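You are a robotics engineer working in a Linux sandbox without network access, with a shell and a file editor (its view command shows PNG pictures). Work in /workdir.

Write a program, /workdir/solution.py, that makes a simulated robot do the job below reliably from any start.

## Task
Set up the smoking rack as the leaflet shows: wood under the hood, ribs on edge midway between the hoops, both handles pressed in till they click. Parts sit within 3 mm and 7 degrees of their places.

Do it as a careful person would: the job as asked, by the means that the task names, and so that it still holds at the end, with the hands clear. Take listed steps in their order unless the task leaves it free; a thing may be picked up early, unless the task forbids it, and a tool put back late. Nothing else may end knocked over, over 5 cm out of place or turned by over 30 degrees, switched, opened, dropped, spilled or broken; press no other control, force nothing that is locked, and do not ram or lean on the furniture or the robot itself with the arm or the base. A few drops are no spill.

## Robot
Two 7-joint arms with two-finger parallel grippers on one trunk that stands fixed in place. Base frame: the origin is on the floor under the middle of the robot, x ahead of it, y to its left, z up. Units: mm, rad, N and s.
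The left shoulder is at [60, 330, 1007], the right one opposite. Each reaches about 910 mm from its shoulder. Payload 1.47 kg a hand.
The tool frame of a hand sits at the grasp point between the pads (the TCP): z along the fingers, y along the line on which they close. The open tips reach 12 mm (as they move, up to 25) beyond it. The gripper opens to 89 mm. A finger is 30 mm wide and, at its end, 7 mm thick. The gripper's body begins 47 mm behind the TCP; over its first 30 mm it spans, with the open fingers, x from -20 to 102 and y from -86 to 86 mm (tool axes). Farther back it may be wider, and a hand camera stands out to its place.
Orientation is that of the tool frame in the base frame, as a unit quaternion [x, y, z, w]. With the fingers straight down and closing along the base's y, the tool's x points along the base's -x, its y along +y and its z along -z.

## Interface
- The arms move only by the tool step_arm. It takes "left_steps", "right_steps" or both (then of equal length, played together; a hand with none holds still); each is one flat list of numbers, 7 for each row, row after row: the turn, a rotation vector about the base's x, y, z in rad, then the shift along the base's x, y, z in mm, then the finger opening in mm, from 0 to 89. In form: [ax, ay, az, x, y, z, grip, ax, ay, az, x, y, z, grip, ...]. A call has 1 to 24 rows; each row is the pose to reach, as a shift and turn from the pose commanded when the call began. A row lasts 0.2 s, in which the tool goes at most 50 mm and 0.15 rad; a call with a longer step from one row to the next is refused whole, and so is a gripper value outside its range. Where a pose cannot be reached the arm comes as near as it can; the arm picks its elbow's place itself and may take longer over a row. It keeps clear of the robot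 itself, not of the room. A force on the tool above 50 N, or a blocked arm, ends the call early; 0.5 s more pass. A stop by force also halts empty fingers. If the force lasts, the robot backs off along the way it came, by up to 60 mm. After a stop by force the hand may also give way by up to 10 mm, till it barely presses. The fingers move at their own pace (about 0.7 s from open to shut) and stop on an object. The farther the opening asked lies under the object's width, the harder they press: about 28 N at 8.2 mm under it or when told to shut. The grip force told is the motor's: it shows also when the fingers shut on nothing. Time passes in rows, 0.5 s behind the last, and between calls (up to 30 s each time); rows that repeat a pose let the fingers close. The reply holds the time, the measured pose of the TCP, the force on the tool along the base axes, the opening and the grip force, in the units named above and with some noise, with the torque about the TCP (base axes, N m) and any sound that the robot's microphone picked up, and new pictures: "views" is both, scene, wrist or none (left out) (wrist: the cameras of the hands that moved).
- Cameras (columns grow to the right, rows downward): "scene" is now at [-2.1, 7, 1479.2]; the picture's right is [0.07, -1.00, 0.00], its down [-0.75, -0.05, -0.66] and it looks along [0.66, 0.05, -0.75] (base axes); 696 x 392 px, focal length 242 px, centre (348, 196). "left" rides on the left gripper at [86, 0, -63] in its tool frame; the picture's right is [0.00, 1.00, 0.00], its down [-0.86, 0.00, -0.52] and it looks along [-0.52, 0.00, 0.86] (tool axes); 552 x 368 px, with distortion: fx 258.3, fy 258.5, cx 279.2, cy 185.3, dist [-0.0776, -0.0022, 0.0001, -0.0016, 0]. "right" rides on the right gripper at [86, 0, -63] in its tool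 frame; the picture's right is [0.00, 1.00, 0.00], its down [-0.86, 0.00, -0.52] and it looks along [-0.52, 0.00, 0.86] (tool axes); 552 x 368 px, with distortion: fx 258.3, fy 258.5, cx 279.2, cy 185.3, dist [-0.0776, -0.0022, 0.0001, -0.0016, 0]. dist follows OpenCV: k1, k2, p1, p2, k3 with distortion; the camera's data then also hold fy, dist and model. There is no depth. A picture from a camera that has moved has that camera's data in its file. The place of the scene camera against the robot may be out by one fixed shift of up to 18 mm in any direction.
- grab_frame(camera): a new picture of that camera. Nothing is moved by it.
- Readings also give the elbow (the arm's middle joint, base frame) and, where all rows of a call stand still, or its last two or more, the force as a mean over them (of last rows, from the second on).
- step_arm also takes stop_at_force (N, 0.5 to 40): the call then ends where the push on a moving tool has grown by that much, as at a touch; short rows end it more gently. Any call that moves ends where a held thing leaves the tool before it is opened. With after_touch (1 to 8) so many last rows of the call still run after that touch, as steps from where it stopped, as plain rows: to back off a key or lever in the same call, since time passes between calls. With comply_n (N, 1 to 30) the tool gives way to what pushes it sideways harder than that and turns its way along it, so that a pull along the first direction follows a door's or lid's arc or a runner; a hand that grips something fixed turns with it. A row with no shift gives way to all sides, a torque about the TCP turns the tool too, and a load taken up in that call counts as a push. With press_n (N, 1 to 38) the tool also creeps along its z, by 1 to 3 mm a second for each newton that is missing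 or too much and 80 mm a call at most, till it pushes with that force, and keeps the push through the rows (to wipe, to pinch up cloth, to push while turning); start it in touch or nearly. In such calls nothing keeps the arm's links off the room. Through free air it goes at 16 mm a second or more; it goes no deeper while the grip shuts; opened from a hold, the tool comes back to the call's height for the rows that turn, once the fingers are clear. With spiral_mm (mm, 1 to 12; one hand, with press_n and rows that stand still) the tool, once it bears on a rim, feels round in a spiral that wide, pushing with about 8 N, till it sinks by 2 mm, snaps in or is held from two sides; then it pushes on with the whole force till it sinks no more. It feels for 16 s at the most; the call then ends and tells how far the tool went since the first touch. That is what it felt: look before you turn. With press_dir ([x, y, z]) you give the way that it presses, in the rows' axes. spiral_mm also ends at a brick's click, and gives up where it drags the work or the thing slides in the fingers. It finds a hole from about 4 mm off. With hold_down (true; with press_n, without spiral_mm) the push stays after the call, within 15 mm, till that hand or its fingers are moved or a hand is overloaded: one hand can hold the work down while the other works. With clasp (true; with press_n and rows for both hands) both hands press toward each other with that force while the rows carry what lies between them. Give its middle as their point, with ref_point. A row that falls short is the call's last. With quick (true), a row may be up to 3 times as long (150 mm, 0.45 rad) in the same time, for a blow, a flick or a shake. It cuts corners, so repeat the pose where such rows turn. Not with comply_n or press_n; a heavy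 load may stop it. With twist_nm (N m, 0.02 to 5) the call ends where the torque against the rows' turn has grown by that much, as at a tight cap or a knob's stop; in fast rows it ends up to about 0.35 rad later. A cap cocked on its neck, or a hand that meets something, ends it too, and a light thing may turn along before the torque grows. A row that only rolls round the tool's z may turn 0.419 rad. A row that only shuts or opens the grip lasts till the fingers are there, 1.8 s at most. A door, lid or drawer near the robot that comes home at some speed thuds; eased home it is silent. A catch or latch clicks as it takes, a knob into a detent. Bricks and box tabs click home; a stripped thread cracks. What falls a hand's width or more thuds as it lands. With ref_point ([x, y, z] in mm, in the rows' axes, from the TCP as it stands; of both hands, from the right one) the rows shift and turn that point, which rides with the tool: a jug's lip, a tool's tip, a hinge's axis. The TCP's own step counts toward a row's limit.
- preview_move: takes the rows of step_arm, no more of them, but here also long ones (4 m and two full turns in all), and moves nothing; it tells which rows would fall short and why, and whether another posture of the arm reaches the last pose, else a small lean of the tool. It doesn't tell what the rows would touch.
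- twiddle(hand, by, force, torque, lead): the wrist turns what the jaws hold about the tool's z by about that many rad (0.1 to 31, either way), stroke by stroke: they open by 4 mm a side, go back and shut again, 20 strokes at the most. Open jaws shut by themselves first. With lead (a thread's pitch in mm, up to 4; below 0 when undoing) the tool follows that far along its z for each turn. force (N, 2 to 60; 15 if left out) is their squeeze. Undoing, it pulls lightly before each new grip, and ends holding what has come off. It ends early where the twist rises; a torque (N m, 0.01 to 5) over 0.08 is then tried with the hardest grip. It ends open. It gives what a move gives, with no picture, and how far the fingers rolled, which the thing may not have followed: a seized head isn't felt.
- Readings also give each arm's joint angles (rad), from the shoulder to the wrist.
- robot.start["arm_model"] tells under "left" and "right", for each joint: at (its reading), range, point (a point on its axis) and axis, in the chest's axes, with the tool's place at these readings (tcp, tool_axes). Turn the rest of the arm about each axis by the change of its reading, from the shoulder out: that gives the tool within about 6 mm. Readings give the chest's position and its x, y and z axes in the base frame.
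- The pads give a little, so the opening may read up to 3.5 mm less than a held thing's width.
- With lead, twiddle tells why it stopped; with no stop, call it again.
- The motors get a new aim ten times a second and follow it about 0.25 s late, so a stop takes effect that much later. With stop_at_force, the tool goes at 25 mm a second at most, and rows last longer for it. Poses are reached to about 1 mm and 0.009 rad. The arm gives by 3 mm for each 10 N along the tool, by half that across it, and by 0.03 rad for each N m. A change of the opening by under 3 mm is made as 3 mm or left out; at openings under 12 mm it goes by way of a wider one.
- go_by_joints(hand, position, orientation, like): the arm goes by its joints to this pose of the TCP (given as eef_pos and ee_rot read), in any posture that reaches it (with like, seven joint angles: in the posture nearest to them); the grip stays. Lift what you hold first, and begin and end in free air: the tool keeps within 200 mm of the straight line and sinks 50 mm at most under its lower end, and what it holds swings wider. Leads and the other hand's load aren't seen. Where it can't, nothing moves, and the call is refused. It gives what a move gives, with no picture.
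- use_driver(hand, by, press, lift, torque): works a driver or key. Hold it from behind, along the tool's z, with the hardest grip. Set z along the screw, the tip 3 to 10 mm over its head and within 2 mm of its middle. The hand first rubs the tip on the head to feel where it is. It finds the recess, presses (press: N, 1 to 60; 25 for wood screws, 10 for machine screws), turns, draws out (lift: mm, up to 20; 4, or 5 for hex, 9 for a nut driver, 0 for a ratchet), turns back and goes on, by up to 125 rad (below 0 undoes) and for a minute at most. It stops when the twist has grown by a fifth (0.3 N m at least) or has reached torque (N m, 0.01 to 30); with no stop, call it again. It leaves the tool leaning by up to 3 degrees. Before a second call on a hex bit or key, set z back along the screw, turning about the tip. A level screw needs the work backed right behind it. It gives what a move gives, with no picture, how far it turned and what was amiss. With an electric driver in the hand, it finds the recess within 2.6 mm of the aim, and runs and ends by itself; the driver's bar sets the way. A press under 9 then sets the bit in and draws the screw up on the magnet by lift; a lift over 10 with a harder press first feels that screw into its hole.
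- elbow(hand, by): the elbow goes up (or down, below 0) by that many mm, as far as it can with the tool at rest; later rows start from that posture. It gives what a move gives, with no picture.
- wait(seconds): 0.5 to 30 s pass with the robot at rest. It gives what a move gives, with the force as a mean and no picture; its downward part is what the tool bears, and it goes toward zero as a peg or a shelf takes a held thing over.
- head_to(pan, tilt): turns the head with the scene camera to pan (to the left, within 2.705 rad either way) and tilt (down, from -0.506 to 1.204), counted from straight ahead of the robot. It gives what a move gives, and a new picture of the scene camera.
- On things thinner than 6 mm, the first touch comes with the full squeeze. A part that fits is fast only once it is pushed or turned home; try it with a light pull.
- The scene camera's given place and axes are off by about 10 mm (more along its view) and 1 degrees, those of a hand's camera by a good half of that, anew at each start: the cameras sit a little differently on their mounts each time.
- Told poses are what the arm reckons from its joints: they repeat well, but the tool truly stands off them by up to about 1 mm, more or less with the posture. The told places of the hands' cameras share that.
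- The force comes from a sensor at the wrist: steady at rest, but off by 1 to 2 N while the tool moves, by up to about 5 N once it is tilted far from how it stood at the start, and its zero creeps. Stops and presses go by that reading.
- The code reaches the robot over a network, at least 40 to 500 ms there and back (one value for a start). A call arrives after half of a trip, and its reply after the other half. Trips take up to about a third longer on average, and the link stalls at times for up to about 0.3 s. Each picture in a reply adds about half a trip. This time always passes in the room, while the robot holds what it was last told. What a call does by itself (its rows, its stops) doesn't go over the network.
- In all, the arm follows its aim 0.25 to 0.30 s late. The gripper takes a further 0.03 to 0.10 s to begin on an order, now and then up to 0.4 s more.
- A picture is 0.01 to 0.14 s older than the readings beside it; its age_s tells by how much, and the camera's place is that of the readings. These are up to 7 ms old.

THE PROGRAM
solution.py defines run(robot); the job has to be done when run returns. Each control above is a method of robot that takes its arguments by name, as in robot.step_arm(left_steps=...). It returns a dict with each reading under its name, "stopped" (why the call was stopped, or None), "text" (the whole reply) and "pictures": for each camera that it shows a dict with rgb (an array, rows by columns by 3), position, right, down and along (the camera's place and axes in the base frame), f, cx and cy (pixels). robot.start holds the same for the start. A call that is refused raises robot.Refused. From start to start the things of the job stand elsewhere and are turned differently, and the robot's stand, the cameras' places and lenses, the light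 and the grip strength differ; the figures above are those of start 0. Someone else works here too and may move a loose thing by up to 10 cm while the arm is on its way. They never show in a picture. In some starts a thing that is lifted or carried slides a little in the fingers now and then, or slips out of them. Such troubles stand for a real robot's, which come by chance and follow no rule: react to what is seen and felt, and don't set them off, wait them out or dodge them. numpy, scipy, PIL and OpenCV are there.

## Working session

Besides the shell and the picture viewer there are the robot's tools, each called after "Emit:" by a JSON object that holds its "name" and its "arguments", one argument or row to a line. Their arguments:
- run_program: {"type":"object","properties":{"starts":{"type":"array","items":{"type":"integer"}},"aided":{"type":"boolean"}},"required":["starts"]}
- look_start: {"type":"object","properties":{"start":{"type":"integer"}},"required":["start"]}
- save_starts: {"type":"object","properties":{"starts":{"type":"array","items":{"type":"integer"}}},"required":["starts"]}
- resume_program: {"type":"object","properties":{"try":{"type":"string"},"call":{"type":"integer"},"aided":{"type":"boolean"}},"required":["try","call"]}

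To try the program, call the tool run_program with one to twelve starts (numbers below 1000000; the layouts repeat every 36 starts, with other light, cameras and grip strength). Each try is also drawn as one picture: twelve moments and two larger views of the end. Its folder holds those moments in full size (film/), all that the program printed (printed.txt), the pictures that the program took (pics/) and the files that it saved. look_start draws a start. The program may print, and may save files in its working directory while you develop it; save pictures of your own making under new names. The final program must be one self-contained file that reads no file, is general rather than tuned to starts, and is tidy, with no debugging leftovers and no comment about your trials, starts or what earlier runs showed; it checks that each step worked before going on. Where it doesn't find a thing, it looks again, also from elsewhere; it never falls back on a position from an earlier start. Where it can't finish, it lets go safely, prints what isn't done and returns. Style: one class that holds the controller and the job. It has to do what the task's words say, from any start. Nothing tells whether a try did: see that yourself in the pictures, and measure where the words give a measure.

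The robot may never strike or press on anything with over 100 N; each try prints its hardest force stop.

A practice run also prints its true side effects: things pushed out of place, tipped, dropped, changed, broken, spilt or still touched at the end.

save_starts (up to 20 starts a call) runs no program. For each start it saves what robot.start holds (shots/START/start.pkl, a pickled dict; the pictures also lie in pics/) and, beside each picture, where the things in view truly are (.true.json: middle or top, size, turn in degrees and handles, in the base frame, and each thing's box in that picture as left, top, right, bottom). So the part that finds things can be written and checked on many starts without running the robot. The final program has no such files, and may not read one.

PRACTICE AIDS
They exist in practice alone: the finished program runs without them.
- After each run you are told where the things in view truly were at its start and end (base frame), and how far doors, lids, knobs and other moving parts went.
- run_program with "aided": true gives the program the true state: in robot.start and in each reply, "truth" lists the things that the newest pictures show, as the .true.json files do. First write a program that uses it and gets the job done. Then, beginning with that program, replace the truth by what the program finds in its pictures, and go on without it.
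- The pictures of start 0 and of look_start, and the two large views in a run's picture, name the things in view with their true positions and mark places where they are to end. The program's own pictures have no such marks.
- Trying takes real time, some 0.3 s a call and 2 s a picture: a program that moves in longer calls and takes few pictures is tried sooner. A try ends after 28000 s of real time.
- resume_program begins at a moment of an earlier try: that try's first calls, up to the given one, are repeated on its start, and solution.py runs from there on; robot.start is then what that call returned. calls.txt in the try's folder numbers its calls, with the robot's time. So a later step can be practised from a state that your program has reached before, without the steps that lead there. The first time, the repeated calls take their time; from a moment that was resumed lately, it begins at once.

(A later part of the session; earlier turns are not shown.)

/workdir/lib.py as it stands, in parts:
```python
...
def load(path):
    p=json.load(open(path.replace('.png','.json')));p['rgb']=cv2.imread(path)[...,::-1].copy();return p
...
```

View /workdir/v/a.png

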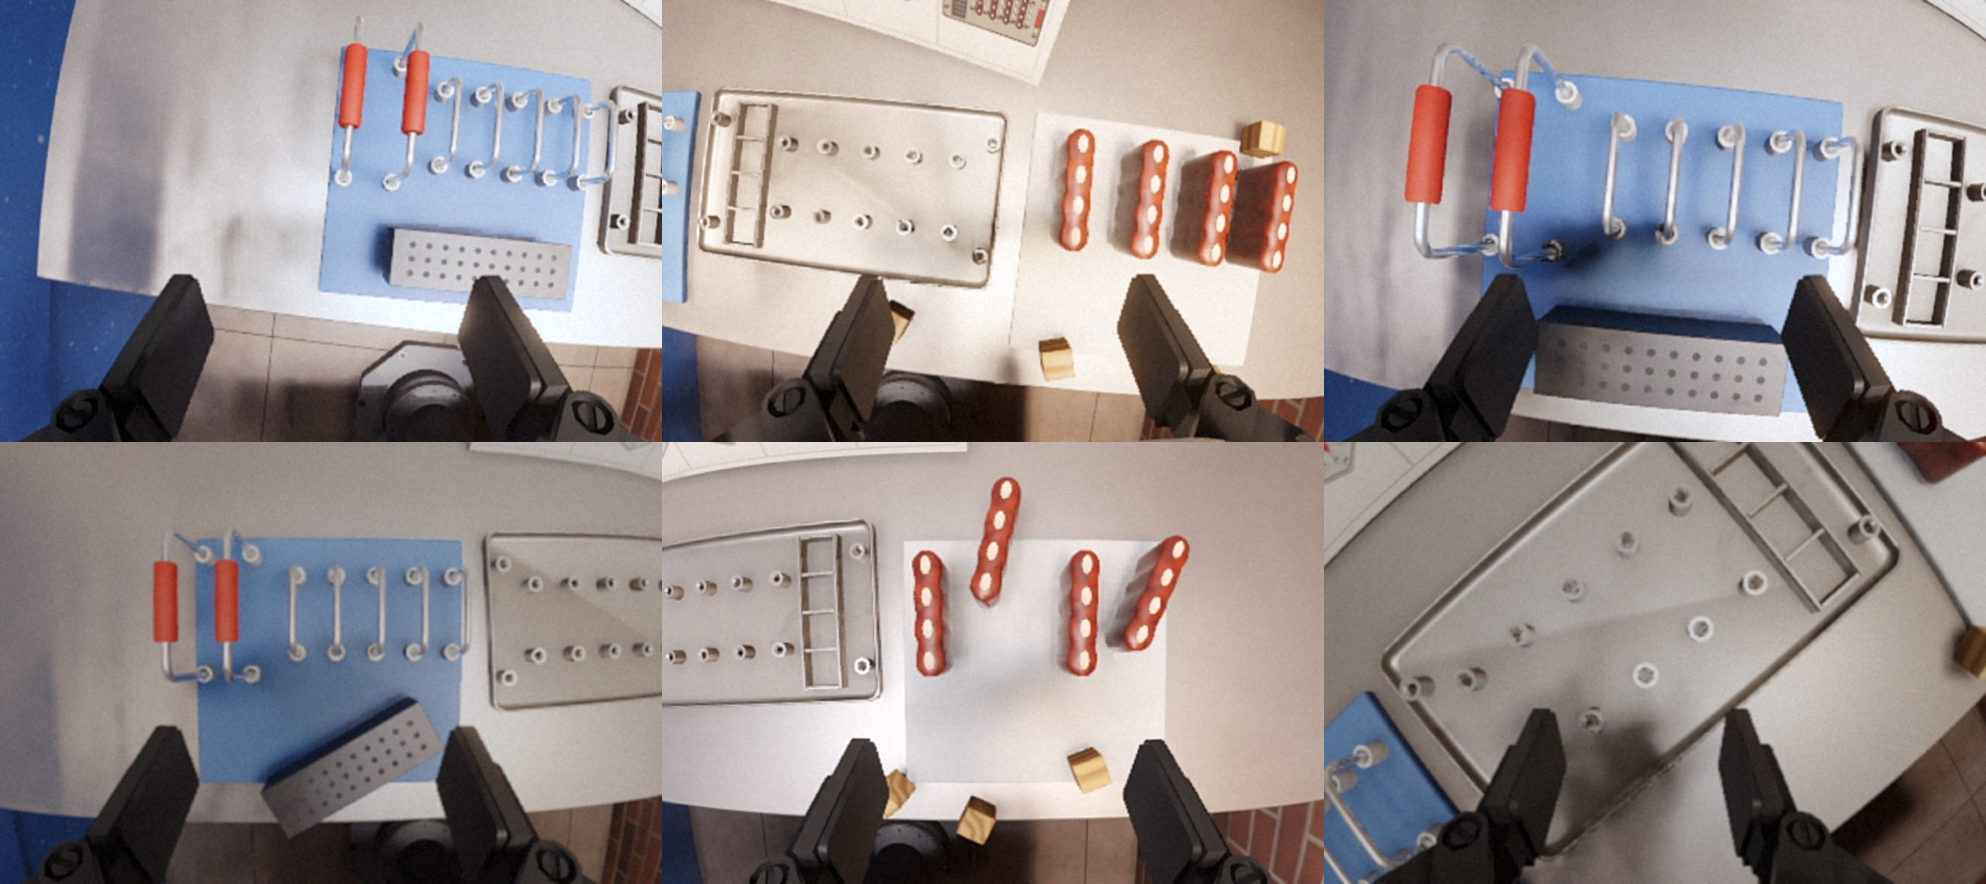

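```bash
cd /workdir && ls shots/3 shots/3/pics; python3 - <<'E'
import json,glob,pickle,numpy as np
print(open(glob.glob('shots/3/pics/*scene*.true.json')[0]).read()[:900].replace('\n','').replace('  ',''))
L={}
for s in range(36):
    th=[]
    for f in glob.glob(f'shots/{s}/pics/*.true.json'):
        d=json.load(open(f));d=d['things'] if isinstance(d,dict) else d
        for t in d:
            if not any(u['name']==t['name'] and u['centre']==t['centre'] for u in th): th.append(t)
    L[s]=th
    n=lambda k:[t for t in th if t['name'].endswith(k)]
    p=n('pan')[0]
    print(s,p['centre'][:2],p['yaw'],[len(n(k)) for k in('chunk','hood','hoop','portion','handle')],[(t['centre'][:2],t['yaw']) for t in n('hood')+n('hoop')[:1]])
pickle.dump(L,open('layouts.pkl','wb'))
print({k for th in L.values() for t in th for k in t})
E
```

```text
shots/3:
pics
start.pkl

shots/3/pics:
000_left.json
000_left.png
000_left.true.json
000_right.json
000_right.png
000_right.true.json
000_scene.json
000_scene.png
000_scene.true.json
{"time_s": 0.0, "things": [{"name": "smoking pan", "centre": [681.0, 59.0, 749.0], "size": [320.0, 180.0, 19.0], "yaw": -91.0, "tilt": 0, "foot_top_z": [740.0, 759.0], "box": [256, 166, 364, 211]}, {"name": "hickory chunk", "centre": [590.0, -169.0, 764.0], "size": [29.0, 29.0, 29.0], "yaw": -95.0, "tilt": 0, "foot_top_z": [750.0, 779.0], "box": [383, 197, 394, 210]}, {"name": "hickory chunk", "centre": [546.0, -82.0, 754.0], "size": [29.0, 29.0, 29.0], "yaw": 37.0, "tilt": 0, "foot_top_z": [740.0, 769.0], "box": [353, 210, 367, 227]}, {"name": "hickory chunk", "centre": [530.0, -333.0, 759.0], "size": [29.0, 29.0, 29.0], "yaw": -72.0, "tilt": 22, "foot_top_z": [740.0, 778.0], "box": [440, 212, 456, 226]}, {"name": "hickory chunk", "centre": [535.0, -400.0, 754.0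], "size": [29.0, 29.0, 29.0], "yaw": 101.0, "tilt": 0, "foot_top_z": [740.0, 769.0], "box": [462, 210, 478, 225]}, {"name": "s
0 [688.0, 145.0] -84.0 [4, 1, 5, 4, 1] [([564.0, 433.0], 11.0), ([702.0, 353.0], -79.0)]
1 [706.0, -5.0] -90.0 [4, 1, 5, 4, 1] [([589.0, 292.0], -1.0), ([708.0, 187.0], -91.0)]
2 [702.0, -110.0] -101.0 [4, 1, 5, 4, 1] [([628.0, 205.0], -7.0), ([736.0, 88.0], -97.0)]
3 [681.0, 59.0] -91.0 [4, 1, 5, 4, 1] [([611.0, 363.0], 1.0), ([734.0, 261.0], -89.0)]
4 [725.0, -8.0] -89.0 [4, 1, 5, 4, 1] [([636.0, 296.0], 0.0), ([756.0, 192.0], -90.0)]
5 [683.0, -33.0] -85.0 [4, 1, 5, 4, 1] [([548.0, 246.0], -176.0), ([685.0, 162.0], -85.0)]
6 [701.0, -20.0] 93.0 [4, 1, 5, 4, 1] [([559.0, 276.0], 30.0), ([698.0, 182.0], -90.0)]
7 [704.0, 43.0] -85.0 [4, 1, 5, 4, 1] [([568.0, 334.0], 3.0), ([695.0, 237.0], -87.0)]
8 [723.0, -19.0] -98.0 [4, 1, 5, 4, 1] [([621.0, 307.0], -9.0), ([724.0, 186.0], -99.0)]
9 [716.0, 51.0] -89.0 [4, 1, 5, 4, 1] [([612.0, 358.0], -2.0), ([729.0, 251.0], -92.0)]
10 [689.0, -41.0] -90.0 [4, 1, 5, 4, 1] [([588.0, 257.0], 0.0), ([708.0, 153.0], -90.0)]
11 [708.0, 61.0] -88.0 [4, 1, 5, 4, 1] [([581.0, 353.0], 4.0), ([709.0, 258.0], -86.0)]
12 [690.0, -139.0] -97.0 [4, 1, 5, 4, 1] [([615.0, 174.0], -5.0), ([726.0, 60.0], -95.0)]
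13 [668.0, -3.0] -86.0 [4, 1, 5, 4, 1] [([572.0, 310.0], -2.0), ([689.0, 203.0], -92.0)]
14 [699.0, -30.0] -93.0 [4, 1, 5, 4, 1] [([624.0, 278.0], -4.0), ([737.0, 166.0], -94.0)]
15 [624.0, -101.0] -91.0 [4, 1, 5, 4, 1] [([567.0, 216.0], -3.0), ([682.0, 106.0], -93.0)]
16 [704.0, 57.0] -89.0 [4, 1, 5, 4, 1] [([591.0, 354.0], 3.0), ([716.0, 255.0], -87.0)]
17 [721.0, 20.0] -88.0 [4, 1, 5, 4, 1] [([618.0, 320.0], 0.0), ([737.0, 215.0], -90.0)]
18 [698.0, -5.0] -93.0 [4, 1, 5, 4, 1] [([610.0, 309.0], -1.0), ([728.0, 202.0], -91.0)]
19 [695.0, 21.0] -87.0 [4, 1, 5, 4, 1] [([576.0, 336.0], -4.0), ([688.0, 224.0], -94.0)]
20 [683.0, 40.0] -91.0 [4, 1, 5, 4, 1] [([581.0, 347.0], -4.0), ([695.0, 236.0], -94.0)]
21 [705.0, 50.0] -86.0 [4, 1, 5, 4, 1] [([563.0, 341.0], 4.0), ([690.0, 245.0], -86.0)]
22 [700.0, -25.0] -96.0 [4, 1, 5, 4, 1] [([648.0, 288.0], -6.0), ([757.0, 172.0], -96.0)]
23 [704.0, -104.0] -88.0 [4, 1, 5, 4, 1] [([578.0, 202.0], 1.0), ([701.0, 101.0], -89.0)]
24 [707.0, -29.0] -84.0 [3, 1, 5, 4, 2] [([581.0, 276.0], 0.0), ([702.0, 172.0], -90.0)]
25 [692.0, -6.0] -97.0 [4, 1, 5, 4, 1] [([602.0, 309.0], -6.0), ([711.0, 194.0], -96.0)]
26 [727.0, -9.0] -90.0 [4, 1, 5, 4, 1] [([607.0, 303.0], -5.0), ([718.0, 189.0], -95.0)]
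27 [722.0, -127.0] -93.0 [4, 1, 5, 3, 2] [([595.0, 184.0], -3.0), ([709.0, 73.0], -93.0)]
28 [685.0, 36.0] -86.0 [4, 1, 5, 4, 1] [([557.0, 346.0], -2.0), ([673.0, 237.0], -92.0)]
29 [708.0, 14.0] -85.0 [4, 1, 5, 4, 1] [([585.0, 310.0], -13.0), ([713.0, 215.0], -89.0)]
30 [737.0, -98.0] -86.0 [4, 1, 5, 4, 1] [([606.0, 208.0], 1.0), ([728.0, 106.0], -89.0)]
31 [669.0, -88.0] -81.0 [4, 1, 5, 4, 1] [([552.0, 211.0], 4.0), ([680.0, 117.0], -86.0)]
32 [706.0, 20.0] -91.0 [4, 1, 5, 4, 1] [([613.0, 326.0], -2.0), ([730.0, 218.0], -92.0)]
33 [713.0, -74.0] -97.0 [4, 1, 5, 4, 1] [([614.0, 260.0], -12.0), ([711.0, 134.0], -102.0)]
34 [712.0, 7.0] -93.0 [4, 1, 5, 4, 1] [([611.0, 331.0], 0.0), ([708.0, 206.0], -95.0)]
35 [702.0, -140.0] -96.0 [3, 1, 5, 4, 2] [([605.0, 167.0], -1.0), ([724.0, 61.0], -91.0)]
{'name', 'tilt', 'size', 'yaw', 'centre', 'box', 'foot_top_z'}
```

```bash
mkdir -p /workdir/src && cd /workdir && cat > src/a_geom.py <<'E'
"""Sets up the smoking rack: wood, hood, hoops, ribs and handles, in the leaflet's order.

Lengths are in mm and angles in degrees. A pose is a 4 x 4 matrix. Every part has its origin
in its middle, x along its length, y across it and z up. The pan has its origin on the table,
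x along its short side and y toward the wood cells, so that a seated part lies parallel to it.
"""
import itertools
from types import SimpleNamespace as Record

import cv2
import numpy as np
from scipy.spatial.transform import Rotation

TABLE = 740.0
UP = np.array([0.0, 0.0, 1.0])
SIDE = {"left": 1, "right": -1}
OTHER = {"left": "right", "right": "left"}
REST_JOINTS = [-0.9, 0.3, 0.8, 2.1, -0.4, 0.7, 0.0]

PAN_FLOOR, SOCKET_TOP, LADDER_TOP, LADDER_Y = 5.0, 19.0, 16.0, 103.0
HOOP_ROWS = (62.0, 18.0, -26.0, -70.0, -114.0)
HANDLE_ROWS = (146.0, -146.0)
SOCKETS = ([(x, y) for y in HOOP_ROWS for x in (-35.0, 35.0)]
           + [(x, y) for y in HANDLE_ROWS for x in (-55.0, 55.0)])

# size; solids as (middle, half size, rounding); places in the pan; spots in the pan where the
# part can wait for the other hand; how deep the pads may reach below its top; radius of the
# round bar that it is held by, if any.
KINDS = {
    "chunk": Record(size=(29, 29, 29), solids=[((0, 0, 0), (14.5, 14.5, 14.5), 0)],
                    places=[(x, LADDER_Y) for x in (55.5, 18.5, -18.5, -55.5)],
                    waits=[(0, 40), (0, -4), (0, -48), (0, -92)], depths=(15, 12), bar=0),
    "hood": Record(size=(159, 49, 37), solids=[((0, 0, 0), (79.5, 24.5, 18.5), 0)],
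                   places=[(0, LADDER_Y)], waits=[(0, 18), (0, -26), (0, -70)],
                   depths=(21, 16), bar=0),
    "hoop": Record(size=(76, 6, 50), solids=[((0, 0, 0), (35, 0, 22), 3)],
                   places=[(0, y) for y in HOOP_ROWS], waits=[(0, y) for y in HOOP_ROWS],
                   depths=(19, 15, 11), bar=3),
    "rib": Record(size=(100, 24, 58), solids=[((0, 0, 0), (46, 8, 25), 4)],
                  places=[(0, y) for y in (40, -4, -48, -92)],
                  waits=[(0, y) for y in (40, -4, -48, -92)], depths=(12,), bar=0),
    "handle": Record(size=(117, 16, 88),
                     solids=[((0, 0, -2), (55, 0, 38), 3.5), ((0, 0, 36), (26, 0, 0), 8)],
                     places=[(0, y) for y in HANDLE_ROWS], waits=[(0, y) for y in HANDLE_ROWS],
                     depths=(24,), bar=8),
}
PAN_SOLIDS = ([((0, 0, 2.5), (88, 158, 2.5), 0), ((0, LADDER_Y, 8), (75.5, 20, 8), 0)]
              + [((s * 87, 0, 7), (1, 157, 5), 2) for s in (-1, 1)]
              + [((0, s * 157, 7), (87, 1, 5), 2) for s in (-1, 1)]
              + [((x, y, 9), (4, 4, 7), 3) for x, y in SOCKETS])


def pose(xyz=(0, 0, 0), yaw=0.0, pitch=0.0, roll=0.0):
    """A pose from a place and turns about z, y and x."""
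    T = np.eye(4)
    T[:3, :3] = Rotation.from_euler("ZYX", [yaw, pitch, roll], degrees=True).as_matrix()
    T[:3, 3] = xyz
    return T


def nudge(x):
    """A pose from a shift and a rotation vector."""
    T = np.eye(4)
    T[:3, :3] = cv2.Rodrigues(np.radians(np.asarray(x[3:6], float)))[0]
    T[:3, 3] = x[:3]
    return T


def vector(T):
    """The shift and the rotation vector of a pose."""
    return np.r_[T[:3, 3], np.degrees(Rotation.from_matrix(T[:3, :3]).as_rotvec())]


def inverse(T):
    result = np.eye(4)
    result[:3, :3] = T[:3, :3].T
    result[:3, 3] = -T[:3, :3].T @ T[:3, 3]
    return result


def apply(T, points):
    return np.asarray(points, float) @ T[:3, :3].T + T[:3, 3]


def shifted(T, by):
    result = T.copy()
    result[:3, 3] += by
    return result


def heading(T):
    return np.degrees(np.arctan2(T[1, 0], T[0, 0]))


def tool_pose(xyz=(0, 0, 0), yaw=0.0, lean=0.0):
    """The hand with its camera toward yaw and its fingers leaning that way from straight down."""
    return pose(xyz, yaw, -lean, 180)


def symmetries(kind):
    """The turns that leave a part looking the same."""
    if kind != "chunk":
        return [pose(), pose(yaw=180)]
    tops = [pose(roll=r) for r in (0, 90, 180, 270)] + [pose(pitch=p) for p in (90, 270)]
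    return [top @ pose(yaw=yaw) for top in tops for yaw in (0, 90, 180, 270)]


def finger_length(opening):
    """How far the finger tips reach beyond the TCP."""
    return np.sqrt(55 ** 2 - (opening / 2 - 9) ** 2) - 30


def hand_points(opening):
    """Points on the hand's surface in the tool frame: the fingers, and all behind them."""
    def grid(xs, ys, zs):
        return np.array(list(itertools.product(xs, ys, zs)), float)

    y, tip = opening / 2, finger_length(opening)
    elbow = np.array([50 + 0.39 * opening, -33 - 0.37 * opening])
    flare = np.linspace([y + 14, tip - 42], elbow, 9)
    finger = np.vstack([grid((-12, -6, 0, 6, 12), (y, y + 3.5, y + 7), [tip]),
                        grid((-15, 15), (y, y + 7), tip - np.arange(3, 42, 6)),
                        grid((-9, 0, 9), [y + 13], tip - np.arange(8, 42, 6))])
    knuckle = np.array([(x, *yz) for x in (-13, 0, 13) for yz in [*flare, elbow - (0, 15)]])
    body = np.vstack([grid((-24, -12, 0, 12, 24), np.linspace(-52, 52, 14), [-47]),
                      grid((-30, 30), np.linspace(-52, 52, 8), (-65, -90, -120, -150)),
                      grid((-55, -40), np.linspace(-28, 28, 8), (-75, -95, -115)),
                      grid((40, 55, 70, 85, 102), np.linspace(-20, 20, 6), (-56, -80))])
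    mirror = np.array([1, -1, 1])
    return np.vstack([finger, finger * mirror]), np.vstack([knuckle, knuckle * mirror, body])


def placed_solids(T, solids):
    """Rounded boxes in the base frame, as (base-to-box pose, half size, rounding)."""
    return [(inverse(T @ pose(middle)), np.array(half, float), r) for middle, half, r in solids]


def clearance(points, solids):
    """The least distance of points from rounded boxes; below zero inside one."""
    least = np.inf
    middle = points.mean(0)
    spread = np.linalg.norm(points - middle, axis=1).max()
    for to_box, half, r in solids:
        if np.linalg.norm(apply(to_box, middle)) - np.linalg.norm(half) - r - spread < 10:
            d = np.abs(apply(to_box, points)) - half
            outside = np.linalg.norm(np.maximum(d, 0), axis=1)
            least = min(least, (outside + np.minimum(d.max(1), 0)).min() - r)
    return least


def stretch(hand, tool):
    """How far the wrist is from the shoulder at this tool pose; the arm is straight at 649."""
    along = tool[:3, 2]
    flange = tool[:3, 3] - 247 * along - (60, 330 * SIDE[hand], 1007)
    axial = flange @ along
    return np.hypot(axial, np.linalg.norm(flange - axial * along) - 76)


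def grasps(kind):
    """The ways to hold a part from above: the tool in the part's frame, and their costs."""
    spec, found = KINDS[kind], []
    rolls = (0, -12, 12, -24, 24, -36, 36) if spec.bar else (0,)
    offsets = (0,) if kind == "chunk" else (0, -14, 14)
    for lean, roll, depth, offset in itertools.product(
            (8, 18, 28, 38, 48), rolls, spec.depths, offsets):
        p = np.radians(lean)
        sag = 12 * np.sin(p) + 3 * (1 - np.cos(p))
        bar = pose((offset + lean / 5, 0, spec.size[2] / 2 - spec.bar), roll=roll)
        tip = bar @ tool_pose((0, 0, spec.bar - depth + sag), lean=lean)
        cost = (abs(lean - 18) / 12 + abs(roll) / 8 + abs(offset) / 8
                + (spec.depths[0] - depth) / 3)
        found.append(Record(tool=tip @ pose((0, 0, -finger_length(spec.size[1]))),
                            away=bar[:3, 2], cost=cost, lean=lean, roll=roll, depth=depth,
                            offset=offset))
    return found

E
cat > src/plan_test.py <<'E'
import sys,pickle,time
sys.path.insert(0,'src')
exec(open('src/a_geom.py').read())
exec('class P:\n'+open('src/c_plan.py').read())
NAME={'hickory chunk':'chunk','smoke hood':'hood','wire hoop':'hoop','rib portion':'rib','carrying handle':'handle'}
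L=pickle.load(open('layouts.pkl','rb'))
for s in map(int,sys.argv[1:]) if len(sys.argv)>1 else range(36):
    p=P();p.parts=[];p.grasps={k:grasps(k) for k in KINDS};p.bases=[]
    for t in L[s]:
        if t['name']=='smoking pan': p.pan=pose((*t['centre'][:2],740),t['yaw']+90)
        elif t['name'] in NAME: p.parts.append(Record(kind=NAME[t['name']],pose=pose(t['centre'],t['yaw']+90),place=None))
    H=[q for q in p.parts if q.kind=='handle']
    if len(H)==1: p.parts.append(Record(kind='handle',pose=H[0].pose@pose((0,44,0)),place=None))
    t0=time.time();out=[]
    for kind in KINDS:
        o=kind+':'
        while any(q.kind==kind and q.place is None for q in p.parts):
            m=p.next_move(kind)
            if m is None: o+=' FAIL';break
            m.part.pose=p.pan@m.goal;m.part.place=m.place
            g=m.grasp
            o+=' %s%s%d'%('*' if m.place is None else '',m.hand[0].upper(),g.lean)+('r%d'%g.roll if g.roll else '')+('(c%.0f)'%m.room if m.room<3 else '')+('[%.0f]'%m.far if m.far>620 else '')
        out.append(o)
    print(s,' '.join(out),'%.0fs'%(time.time()-t0))
E
cat > src/c_plan.py <<'E'
    # ---- Planning: which hand takes which part where, and how ----

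    def solids(self, without=None):
        """All that the hand must not touch."""
        found = placed_solids(pose((700, 0, TABLE - 50)), [((0, 0, 0), (400, 900, 50), 0)])
        found += placed_solids(self.pan, PAN_SOLIDS)
        for part in self.parts:
            if part is not without and part.pose is not None:
                found += placed_solids(part.pose, KINDS[part.kind].solids)
        return found

    def room(self, tool, away, opening, solids):
        """The hand's clearance on its way in to a tool pose."""
        points = apply(tool, np.vstack(hand_points(opening)))
        return clearance(np.vstack([points + away * d for d in (0, 12, 30)]), solids)

    def strain(self, hand, tool):
        """A cost for how awkward a tool pose is; infinite beyond the arm's means."""
        far = max(stretch(hand, tool), stretch(hand, shifted(tool, 40 * UP)))
        yaw = abs(heading(tool))
        if far > 636 or yaw > 115 or tool[2, 2] > -0.55 or tool[2, 0] < 0:
            return np.inf
        return max(0, far - 585) / 10 + max(0, far - 620) / 4 + (yaw / 80) ** 2

    def seat(self, kind, spot):
        """The pose in the pan of a part that stands on the floor at this spot."""
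        return pose((*spot, PAN_FLOOR + KINDS[kind].size[2] / 2))

    def plan(self, part, start, spot, hands=SIDE):
        """The best way for one hand to bring a part from a pose to a spot in the pan, if any."""
        kind, width = part.kind, KINDS[part.kind].size[1]
        starts = [start @ turn for turn in symmetries(kind) if (start @ turn)[2, 2] > 0.6]
        goals = [self.seat(kind, spot) @ turn for turn in symmetries(kind) if turn[2, 2] > 0.9]
        options = []
        for hand, grasp in itertools.product(hands, self.grasps[kind]):
            picks = [(self.strain(hand, T @ grasp.tool) + 20 * (1 - T[2, 2]), T) for T in starts]
            puts = [(self.strain(hand, self.pan @ T @ grasp.tool), T) for T in goals]
            options += [(grasp.cost + a + b, hand, grasp, source, goal)
                        for a, source in picks for b, goal in puts if a + b < np.inf]
        solids, best = self.solids(part), None
        for cost, hand, grasp, source, goal in sorted(options, key=lambda option: option[0]):
            if best and cost >= best.cost:
                break
            target = self.pan @ goal
            if kind == "rib":
                target = shifted(target, 5 * UP)
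            at_goal = self.room(target @ grasp.tool, target[:3, :3] @ grasp.away, width + 6, solids)
            if at_goal < 0.5:
                continue
            for spare, extra in ((14, 0), (8, 1.5)):
                at_source = self.room(source @ grasp.tool, source[:3, :3] @ grasp.away,
                                      width + spare, solids)
                total = cost + extra + 1.5 * max(0, 4 - at_source) + max(0, 2.5 - at_goal)
                if at_source > 0 and (best is None or total < best.cost):
                    best = Record(cost=total, part=part, hand=hand, grasp=grasp, source=source,
                                  goal=goal, opening=width + spare, place=spot,
                                  room=min(at_source, at_goal),
                                  far=max(stretch(hand, T @ grasp.tool) for T in (source, target)))
        return best

    def plan_relay(self, part, spot):
        """The first of two moves that bring a part to its place by way of a spot in the pan."""
        taken = [other.place for other in self.parts if other.kind == part.kind]
        best = None
        for wait in KINDS[part.kind].waits:
            waiting = self.pan @ self.seat(part.kind, wait)
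            if wait == spot or wait in taken or np.linalg.norm((waiting - part.pose)[:3, 3]) < 15:
                continue
            first = self.plan(part, part.pose, wait)
            second = first and self.plan(part, waiting, spot, [OTHER[first.hand]])
            if second and (best is None or first.cost + second.cost + 8 < best.cost):
                best = first
                best.cost, best.place = first.cost + second.cost + 8, None
        return best

    def next_move(self, kind):
        """The next move for this kind of part: the place farthest from the supply goes first."""
        mine = [part for part in self.parts if part.kind == kind and part.pose is not None]
        loose = [part for part in mine if part.place is None]
        free = [spot for spot in KINDS[kind].places if spot not in [part.place for part in mine]]
        if not loose:
            return None
        supply = apply(inverse(self.pan), np.mean([part.pose[:3, 3] for part in loose], axis=0))
        for spot in sorted(free, key=lambda spot: -abs(spot[1] - 9 * supply[1]) - spot[0] / 9):
            moves = [self.plan(part, part.pose, spot) for part in loose]
            if min((move.cost for move in moves if move), default=np.inf) > 10:
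                moves += [self.plan_relay(part, spot) for part in loose]
            if any(moves):
                return min(filter(None, moves), key=lambda move: move.cost)
        return None

E
timeout 550 python3 src/plan_test.py 0 1 2 3 4 6 12 15 27 30 35
```

```text
0 chunk: L18 L18 *R28(c2)[625] L18 FAIL hood: L18 hoop: L18 L18 L18 L18 L18r12(c2) rib: L18(c1) R38(c2) R28(c2) R28(c2) handle: L18 L18 2s
1 chunk: L18 L38 R28 R18 hood: L18 hoop: L48 L28 L28 L18 L18r12(c2) rib: R28(c2) R18(c1) R18(c1) R18(c1) handle: L48 L18 2s
2 chunk: L38 R28 R18 R18 hood: L28 hoop: R38r12 L48 L38 L28 L38r12(c2) rib: R18(c1) R18(c1) R18(c1) R18(c1) handle: L48r-12 L18 3s
3 chunk: L18 L28 R48 R38 hood: L18 hoop: L18 L18 L18 L18 L18r12(c2) rib: R28(c2) R28(c2) R18(c1) R18(c1) handle: L28 L18 1s
4 chunk: L28 L18 R38 R28 hood: L18 hoop: L48 L38 L28 L28 L18 rib: R28(c2) R28(c2) R18(c1) R18(c1) handle: L48r-12 L18 3s
6 chunk: R18 R18 R18 R18 hood: L48 hoop: L38(c3) L28 L18 L18 L18r12 rib: R28(c2) R18(c1) R18(c1) R18(c1) handle: L38r-24 L18 2s
12 chunk: R28 R18 R18 L18 hood: L28 hoop: R38 R48 L48 L38 L38r12(c2) rib: R18(c1) R18(c1) R18(c1) R18(c1) handle: *L18 R28 L18 3s
15 chunk: R18 R18 R18 R28 hood: L18 hoop: R38 L38 L18 L18 L18r12(c2) rib: R18(c1) R18(c1) R18(c1) R18(c1) handle: L28r-24 L18 3s
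27 chunk: R38 R28 R18 R18 hood: L28 hoop: R38 R48 R48r12 L48 L38r12(c2) rib: R18(c1) R18(c1) R18(c1) handle: *L28 R28 L28 3s
30 chunk: R48 R28 R28[632] R38(c1) hood: L28 hoop: R48 R48r12 L48r-12 L48 L38r12(c2) rib: R18(c1) R18(c1) R18(c1) R18(c1) handle: *L18 R28 L18 3s
35 chunk: R28 R18 R18 hood: L28 hoop: R38 R48 L48 L38 L38r12(c2) rib: R18(c1) R18(c1) R18(c1) R18(c1) handle: *L18 R28 L18 3s
```

```bash
cd /workdir && ls src && python3 - <<'E'
import pickle
L=pickle.load(open('layouts.pkl','rb'))
for s in (0,30):
    print(s,[(t['name'][-5:],t['centre'],t['yaw'],t['tilt']) for t in L[s] if t['name'][-5:] in('chunk','rtion','g pan')])
E
timeout 550 python3 src/plan_test.py | grep -n -E "FAIL|\*|\[" | cut -c1-150
```

```text
a_geom.py
c_plan.py
plan_test.py
0 [('g pan', [688.0, 145.0, 749.0], -84.0, 0), ('chunk', [532.0, -149.0, 754.0], 95.0, 90), ('chunk', [545.0, -34.0, 754.0], -48.0, 0), ('chunk', [835.0, -146.0, 754.0], -107.0, 90), ('chunk', [846.0, -253.0, 754.0], 173.0, 90), ('rtion', [538.0, 90.0, 769.0], 1.0, 0), ('rtion', [720.0, -132.0, 779.0], -83.0, 0), ('rtion', [778.0, -197.0, 779.0], -93.0, 0), ('rtion', [734.0, -255.0, 779.0], -87.0, 0)]
30 [('g pan', [737.0, -98.0, 749.0], -86.0, 0), ('chunk', [661.0, -359.0, 764.0], -139.0, 0), ('chunk', [579.0, -385.0, 760.0], -122.0, 17), ('chunk', [869.0, -362.0, 754.0], -68.0, 90), ('chunk', [878.0, -446.0, 754.0], -108.0, 90), ('rtion', [754.0, -316.0, 779.0], -84.0, 0), ('rtion', [759.0, -378.0, 779.0], -86.0, 0), ('rtion', [764.0, -440.0, 779.0], -88.0, 0), ('rtion', [701.0, -514.0, 779.0], -87.0, 0)]
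1:0 chunk: L18 L18 *R28(c2)[625] L18 FAIL hood: L18 hoop: L18 L18 L18 L18 L18r12(c2) rib: L18(c1) R38(c2) R28(c2) R28(c2) handle: L18 L18 2s
13:12 chunk: R28 R18 R18 L18 hood: L28 hoop: R38 R48 L48 L38 L38r12(c2) rib: R18(c1) R18(c1) R18(c1) R18(c1) handle: *L18 R28 L18 3s
24:23 chunk: R28 R18 R18 R28 hood: L18 hoop: R38 R48 L48 L38 L38r12(c2) rib: R18(c1) R18(c1) R18(c1) R18(c1) handle: *L18 R28 L18 3s
28:27 chunk: R38 R28 R18 R18 hood: L28 hoop: R38 R48 R48r12 L48 L38r12(c2) rib: R18(c1) R18(c1) R18(c1) handle: *L28 R28 L28 2s
31:30 chunk: R48 R28 R28[632] R38(c1) hood: L28 hoop: R48 R48r12 L48r-12 L48 L38r12(c2) rib: R18(c1) R18(c1) R18(c1) R18(c1) handle: *L18 R28 L18 3s
36:35 chunk: R28 R18 R18 hood: L28 hoop: R38 R48 L48 L38 L38r12(c2) rib: R18(c1) R18(c1) R18(c1) R18(c1) handle: *L18 R28 L18 2s
```

```bash
cd /workdir && cat > src/b_motion.py <<'E'

class Setback(Exception):
    """A step didn't go as planned; the job goes on from a fresh look."""


class SmokingRack:
    """The robot's controller and its job."""

    def __init__(self, robot):
        self.robot = robot
        self.state = dict(robot.start)
        self.grip = {hand: 89.0 for hand in SIDE}
        self.mount = {hand: np.eye(4) for hand in SIDE}
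        self.grasps = {kind: grasps(kind) for kind in KINDS}
        self.pan = None
        self.parts = []
        self.sounds = []

    # ---- Moving ----

    def call(self, control, **arguments):
        """Uses one of the robot's controls and keeps the readings."""
        reply = getattr(self.robot, control)(**arguments)
        self.state.update(reply)
        if reply.get("heard"):
            self.sounds.append(str(reply["heard"]))
        return reply

    def tool(self, hand):
        T = np.eye(4)
        T[:3, :3] = Rotation.from_quat(self.state[hand + "_ee_rot"]).as_matrix()
        T[:3, 3] = self.state[hand + "_eef_pos"]
        return T

    def opening(self, hand):
        return self.state[hand + "_opening"]

    def force(self, hand):
        return np.array(self.state[hand + "_ft_force"], float)

    def rows(self, hand, steps, **options):
        """Plays rows of (turn, shift); returns why they were stopped, if they were."""
        flat = [float(v) for step in steps for v in (*step, self.grip[hand])]
        return self.call("step_arm", **{hand + "_steps": flat}, **options)["stopped"]

    def shift(self, hand, by, step=10.0, hold=2, **options):
        """Moves the hand's aim in a straight line."""
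        count = max(1, int(np.ceil(np.linalg.norm(by) / step)))
        shares = [*np.arange(1, count + 1) / count, *[1] * hold]
        return self.rows(hand, [(0, 0, 0, *np.multiply(by, s)) for s in shares], **options)

    def move(self, hand, goal, step=45.0, hold=0, **options):
        """Moves the tool straight to a pose; its camera turns by way of the front."""
        def angles(T):
            return Rotation.from_matrix(T[:3, :3] * (1, -1, -1)).as_euler("ZYX", degrees=True)

        start = self.tool(hand)
        first, last = angles(start), angles(goal)
        way = goal[:3, 3] - start[:3, 3]
        count = int(np.ceil(max(np.linalg.norm(way) / step, np.abs(last - first).sum() / 8, 1)))
        steps = []
        for share in np.arange(1, min(count, 20) + 1) / count:
            T = pose((0, 0, 0), *(first + share * (last - first) + (0, 0, 180)))
            turn = Rotation.from_matrix(T[:3, :3] @ start[:3, :3].T).as_rotvec()
            steps.append((*turn, *way * share))
        if count > 20:
            stopped = self.rows(hand, steps, **options)
            if stopped or np.linalg.norm(self.tool(hand)[:3, 3] - start[:3, 3] - steps[-1][3:]) > 40:
                return stopped or "out of reach"
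            return self.move(hand, goal, step, hold, **options)
        return self.rows(hand, steps + steps[-1:] * hold, **options)

    def miss(self, hand, goal):
        """How far the tool is from a pose, with a degree counted as a millimetre."""
        return np.linalg.norm(vector(inverse(goal) @ self.tool(hand)))

    def settle(self, hand, goal, within=0.35):
        """Brings the tool exactly to a nearby pose in free air."""
        for _ in range(3):
            if self.miss(hand, goal) < within:
                return
            if self.move(hand, goal, step=20, hold=2):
                raise Setback("the hand met something")
        if self.miss(hand, goal) > 2:
            raise Setback("the hand can't reach its aim")

    def travel(self, hand, goal, hang=25.0):
        """Takes the tool to a pose over all that is on the way; it carries hang mm below it."""
        here, there = self.tool(hand), goal[:3, 3]
        track = np.linspace(here[:2, 3], there[:2], 12)
        tops = [part.pose[2, 3] + np.abs(part.pose[2, :3]) @ KINDS[part.kind].size / 2
                for part in self.parts if part.pose is not None
                and np.linalg.norm(track - part.pose[:2, 3], axis=1).min() < 170]
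        level = max(tops + [TABLE + 45]) + 18 + hang
        stops = [shifted(here, (level - here[2, 3]) * UP)] if here[2, 3] < level - 3 else []
        stops += [shifted(goal, (level - there[2]) * UP)] if there[2] < level - 3 else []
        for stop in stops + [goal]:
            if self.move(hand, stop, hold=int(stop is goal)):
                raise Setback("the arm was stopped on its way")

    def rest(self, hand):
        """Takes an empty hand out of the other's way."""
        goal = tool_pose((480, 440 * SIDE[hand], 980), lean=20)
        if self.miss(hand, goal) > 20:
            self.travel(hand, goal)

    def set_grip(self, hand, opening):
        self.grip[hand] = float(np.clip(opening, 0, 89))
        self.shift(hand, (0, 0, 0), hold=3)

    def unload(self, hand, zero):
        """Gives way until the tool no longer pushes on anything."""
        for _ in range(8):
            load = self.force(hand) - zero
            if np.linalg.norm(load) < 2:
                return
            self.shift(hand, load / (2.5, 2.5, 1.6))

E
cat > src/x_aided.py <<'E'
    NAME={'hickory chunk':'chunk','smoke hood':'hood','wire hoop':'hoop','rib portion':'rib','carrying handle':'handle','smoking pan':'pan'}
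    def truth(s,cam=None):
        if cam: 
            r=s.robot.grab_frame(camera=cam);s.state['truth']=r['truth']
            p=dict(r['pictures'][cam]);p.update(hand=cam,tag=s.tag,truth=r['truth'],tcp=s.state[cam+'_eef_pos'],quat=s.state[cam+'_ee_rot'],open=s.opening(cam));s.log.append(p)
        return [Record(kind=s.NAME[t['name']],pose=pose(t['centre'],t['yaw']+90),tilt=t['tilt'],t=t) for t in s.state['truth'] if t['name'] in s.NAME]
    def nearest(s,kind,p,cam=None):
        T=s.truth(cam)
        for t in T:
            if t.kind=='pan': s.pan=pose((*t.pose[:2,3],740),heading(t.pose))
        T=[t for t in T if t.kind==kind]
        return min(T,key=lambda t:np.linalg.norm(t.pose[:3,3]-p)) if T else None
    def run(s):
        import pickle
        s.log=[]
        try: s.job()
        except Setback as e: print('SETBACK',e,s.state['stopped'])
        pickle.dump(s.log,open('log.pkl','wb'))
    def inhand(s,m,tag,cam=None):
        exp=s.tool(m.hand)@inverse(m.grasp.tool)
        t=s.nearest(m.part.kind,exp[:3,3],cam)
        if t is None: print('   LOST',tag,s.opening(m.hand),s.sounds);return None
        d=apply(inverse(exp),t.pose[:3,3])
        if np.abs(d).max()>1.9 or (t.tilt%90 and m.part.kind!='chunk' and t.tilt>2) or s.sounds or s.state['stopped']:
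            print('   EVENT',m.part.kind,tag,'t',s.state['t'],'d',d.round(1),'tilt',t.tilt,'z',t.pose[2,3],'open',s.opening(m.hand),s.sounds,s.state['stopped']);s.sounds=[]
        return d
    def job(s):
        for h in SIDE:
            s.call('go_by_joints',hand=h,position=[480,440*SIDE[h],980],orientation=Rotation.from_matrix(tool_pose(lean=20)[:3,:3]).as_quat().tolist(),like=REST_JOINTS)
        s.tag='survey'
        for h in SIDE:
            for y in (400,120):
                s.move(h,tool_pose((620,y*SIDE[h],960),lean=31),hold=1)
                for t in s.truth(h):
                    if t.kind=='pan': s.pan=pose((*t.pose[:2,3],740),heading(t.pose))
                    elif not any(np.linalg.norm((q.pose-t.pose)[:3,3])<10 for q in s.parts): t.place=None;s.parts.append(t)
            s.rest(h)
        print([sum(q.kind==k for q in s.parts) for k in KINDS])
        for kind,K in KINDS.items():
          for _ in range(12):
            m=s.next_move(kind)
            if m is None: break
            h=m.hand;w=K.size[1];part=m.part
            s.rest(OTHER[h])
            at=m.source@m.grasp.tool;away=m.source[:3,:3]@m.grasp.away
            s.grip[h]=89;back=at[:3,0]*(1,1,0)
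            s.tag='pick '+kind;s.travel(h,shifted(at,80*UP-45*back))
            t=s.nearest(kind,part.pose[:3,3],h)
            if np.linalg.norm((t.pose-part.pose)[:3,3])>2.5:
                print('   MOVED',kind,part.pose[:3,3].round(),t.pose[:3,3]);part.pose=t.pose;continue
            s.grip[h]=m.opening;s.move(h,shifted(at,40*away));s.settle(h,shifted(at,40*away))
            t=s.nearest(kind,part.pose[:3,3])
            if np.linalg.norm((t.pose-part.pose)[:3,3])>2.5:
                print('   MOVED late',kind,part.pose[:3,3].round(),t.pose[:3,3]);part.pose=t.pose;continue
            if s.move(h,at,step=8,hold=1,stop_at_force=6): print('   descent stopped',kind,s.state['stopped'])
            s.set_grip(h,w-10);gf=s.state[h+'_gripper_force']
            s.inhand(m,'grip')
            s.shift(h,25*UP,step=6);s.inhand(m,'up')
            part.pose=None
            goal=s.pan@m.goal@m.grasp.tool
            lift={'chunk':22,'hood':42,'hoop':24,'rib':60,'handle':24}[kind]
            s.tag='hover '+kind
            s.travel(h,shifted(goal,lift*UP),hang=m.grasp.tool[2,3]+K.size[2]/2+4)
            d=s.inhand(m,'hover',h)
            if d is None or np.abs(d).max()>25:
                s.tag='lost';s.grip[h]=89;s.move(h,shifted(s.tool(h),90*UP));s.truth(h);s.rest(h)
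                print('   now',[(t.t['centre'],t.t['yaw'],t.tilt) for t in s.truth() if t.kind==kind]);continue
            goal=s.pan@m.goal@pose(-d*(np.abs(d)>1.2))@m.grasp.tool
            s.settle(h,shifted(goal,lift*UP));zero=s.force(h)
            end={'rib':5,'hoop':6}.get(kind,0)
            st=s.shift(h,(end-lift)*UP,step=4,stop_at_force=4 if kind!='hoop' else 7)
            line='%s %s lean %d roll %d grip %.0f  dz %.1f %s'%(kind,h,m.grasp.lean,m.grasp.roll,gf,s.tool(h)[2,3]-goal[2,3],'stop' if st else '')
            if kind=='hoop':
                s.rows(h,[(0,)*6]*12,press_n=16,press_dir=[0,0,-1],comply_n=2)
                line+=' pressed dz %.1f F %s'%(s.tool(h)[2,3]-goal[2,3],(s.force(h)-zero).round(1))
            s.unload(h,zero)
            s.set_grip(h,max(14,w+6));s.shift(h,40*(s.pan@m.goal)[:3,:3]@m.grasp.away)
            part.pose=s.pan@m.goal;part.place=m.place
            if kind=='handle' and m.place:
                s.set_grip(h,0)
                g=next(g for g in s.grasps[kind] if g.lean==m.grasp.lean and g.roll==m.grasp.roll and g.offset==0)
                top=part.pose@pose((0,0,44))@pose(roll=g.roll)@tool_pose(lean=g.lean)@pose((12,0,-finger_length(0)))
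                s.settle(h,shifted(top,8*UP));zero=s.force(h)
                for f in (10,20,26,32,38):
                    s.rows(h,[(0,)*6]*10,press_n=f,press_dir=[0,0,-1],comply_n=2)
                    line+='\n      f %d d %s F %s %s %s'%(f,(s.tool(h)-top)[:3,3].round(1),(s.force(h)-zero).round(1),s.sounds,s.state['stopped'] or '')
                    if s.sounds: s.sounds=[];break
                s.unload(h,zero);s.shift(h,30*UP)
            s.tag='after '+kind;s.grip[h]=89;s.move(h,shifted(goal,90*UP-30*back),hold=1)
            t=s.nearest(kind,part.pose[:3,3],h)
            print(line,'->',apply(inverse(s.pan@s.seat(kind,m.goal[:2,3])),t.pose[:3,3]).round(1),t.tilt,s.sounds or '');s.sounds=[]
        for h in SIDE: s.rest(h)

def run(robot):
    SmokingRack(robot).run()
E
cat src/a_geom.py src/b_motion.py src/c_plan.py src/x_aided.py > solution.py
```

```text
(no output)
```

Emit:
{"name": "run_program", "arguments": {
  "starts": [3],
  "aided": true
}}

```text
start 3: the program ran to its end; ended at 134 s after 83 calls; force stops 0; side effects: smoke chunk3 is still touched; picture: runs/010_start3/film.png
truly, at the start (base frame, mm): smoking pan middle [681.0, 59.0, 749.0], turned -91.0 degrees; hickory chunk middle [590.0, -169.0, 764.0], turned -95.0 degrees; hickory chunk middle [546.0, -82.0, 754.0], turned 37.0 degrees; hickory chunk middle [530.0, -333.0, 759.0], turned -72.0 degrees; hickory chunk middle [535.0, -400.0, 754.0], turned 101.0 degrees; smoke hood middle [611.0, 363.0, 768.0], turned 1.0 degrees; wire hoop middle [734.0, 261.0, 775.0], turned -89.0 degrees; wire hoop middle [733.0, 297.0, 775.0], turned -89.0 degrees; wire hoop middle [732.0, 333.0, 775.0], turned -89.0 degrees; wire hoop middle [732.0, 369.0, 775.0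], turned -89.0 degrees; wire hoop middle [731.0, 405.0, 775.0], turned -89.0 degrees; rib portion middle [705.0, -165.0, 779.0], turned -86.0 degrees; rib portion middle [707.0, -227.0, 779.0], turned -88.0 degrees; rib portion middle [734.0, -284.0, 779.0], turned 83.0 degrees; rib portion middle [711.0, -351.0, 779.0], turned -92.0 degrees; carrying handle middle [731.0, 447.0, 794.0], turned -89.0 degrees
truly, at the end (base frame, mm): smoking pan middle [681.0, 59.0, 749.0], turned -91.0 degrees; hickory chunk middle [738.0, 161.0, 759.0], turned -91.0 degrees; hickory chunk middle [561.0, -58.0, 754.0], turned 34.0 degrees; hickory chunk middle [703.0, 161.0, 759.0], turned 0.0 degrees; hickory chunk middle [622.0, -23.0, 845.0], turned 93.0 degrees; smoke hood middle [611.0, 363.0, 768.0], turned 1.0 degrees; wire hoop middle [734.0, 261.0, 775.0], turned -89.0 degrees; wire hoop middle [733.0, 297.0, 775.0], turned -89.0 degrees; wire hoop middle [732.0, 333.0, 775.0], turned -89.0 degrees; wire hoop middle [732.0, 369.0, 775.0], turned -89.0 degrees; wire hoop middle [731.0, 405.0, 775.0], turned -89.0 degrees; rib portion middle [705.0, -165.0, 779.0], turned -86.0 degrees; rib portion middle [707.0, -227.0, 779.0], turned -88.0 degrees; rib portion middle [734.0, -284.0, 779.0], turned 83.0 degrees; rib portion middle [711.0, -351.0, 779.0], turned -92.0 degrees; carrying handle middle [731.0, 447.0, 794.0], turned -89.0 degrees
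[4, 1, 5, 4, 1]
   descent stopped chunk stopped in row 7 (left hand): the force on the tool changed by as much as was asked; the commanded pose now lies on the row's line, as far along as the tool got
   EVENT chunk grip t 35.9 d [25.8 10.3 -8.5] tilt 0 z 754.0 open 18.8 [] None
   EVENT chunk up t 37.9 d [ 25.6  10.6 -32.4] tilt 0 z 754.0 open 18.8 [] None
   EVENT chunk hover t 43.9 d [-172.4 -224.   -27.2] tilt 0 z 754.0 open 18.8 [] None
   now [([590.0, -169.0, 764.0], -95.0, 0), ([561.0, -58.0, 754.0], 34.0, 0), ([530.0, -333.0, 759.0], -72.0, 22), ([535.0, -400.0, 754.0], 101.0, 0)]
chunk left lean 28 roll 0 grip 25  dz 0.4  -> [-0.3 -0.  -0.5] 0 
chunk left lean 48 roll 0 grip 24  dz 6.9 stop -> [ 1.7 -0.6 -0.5] 0 
SETBACK the hand can't reach its aim None
```

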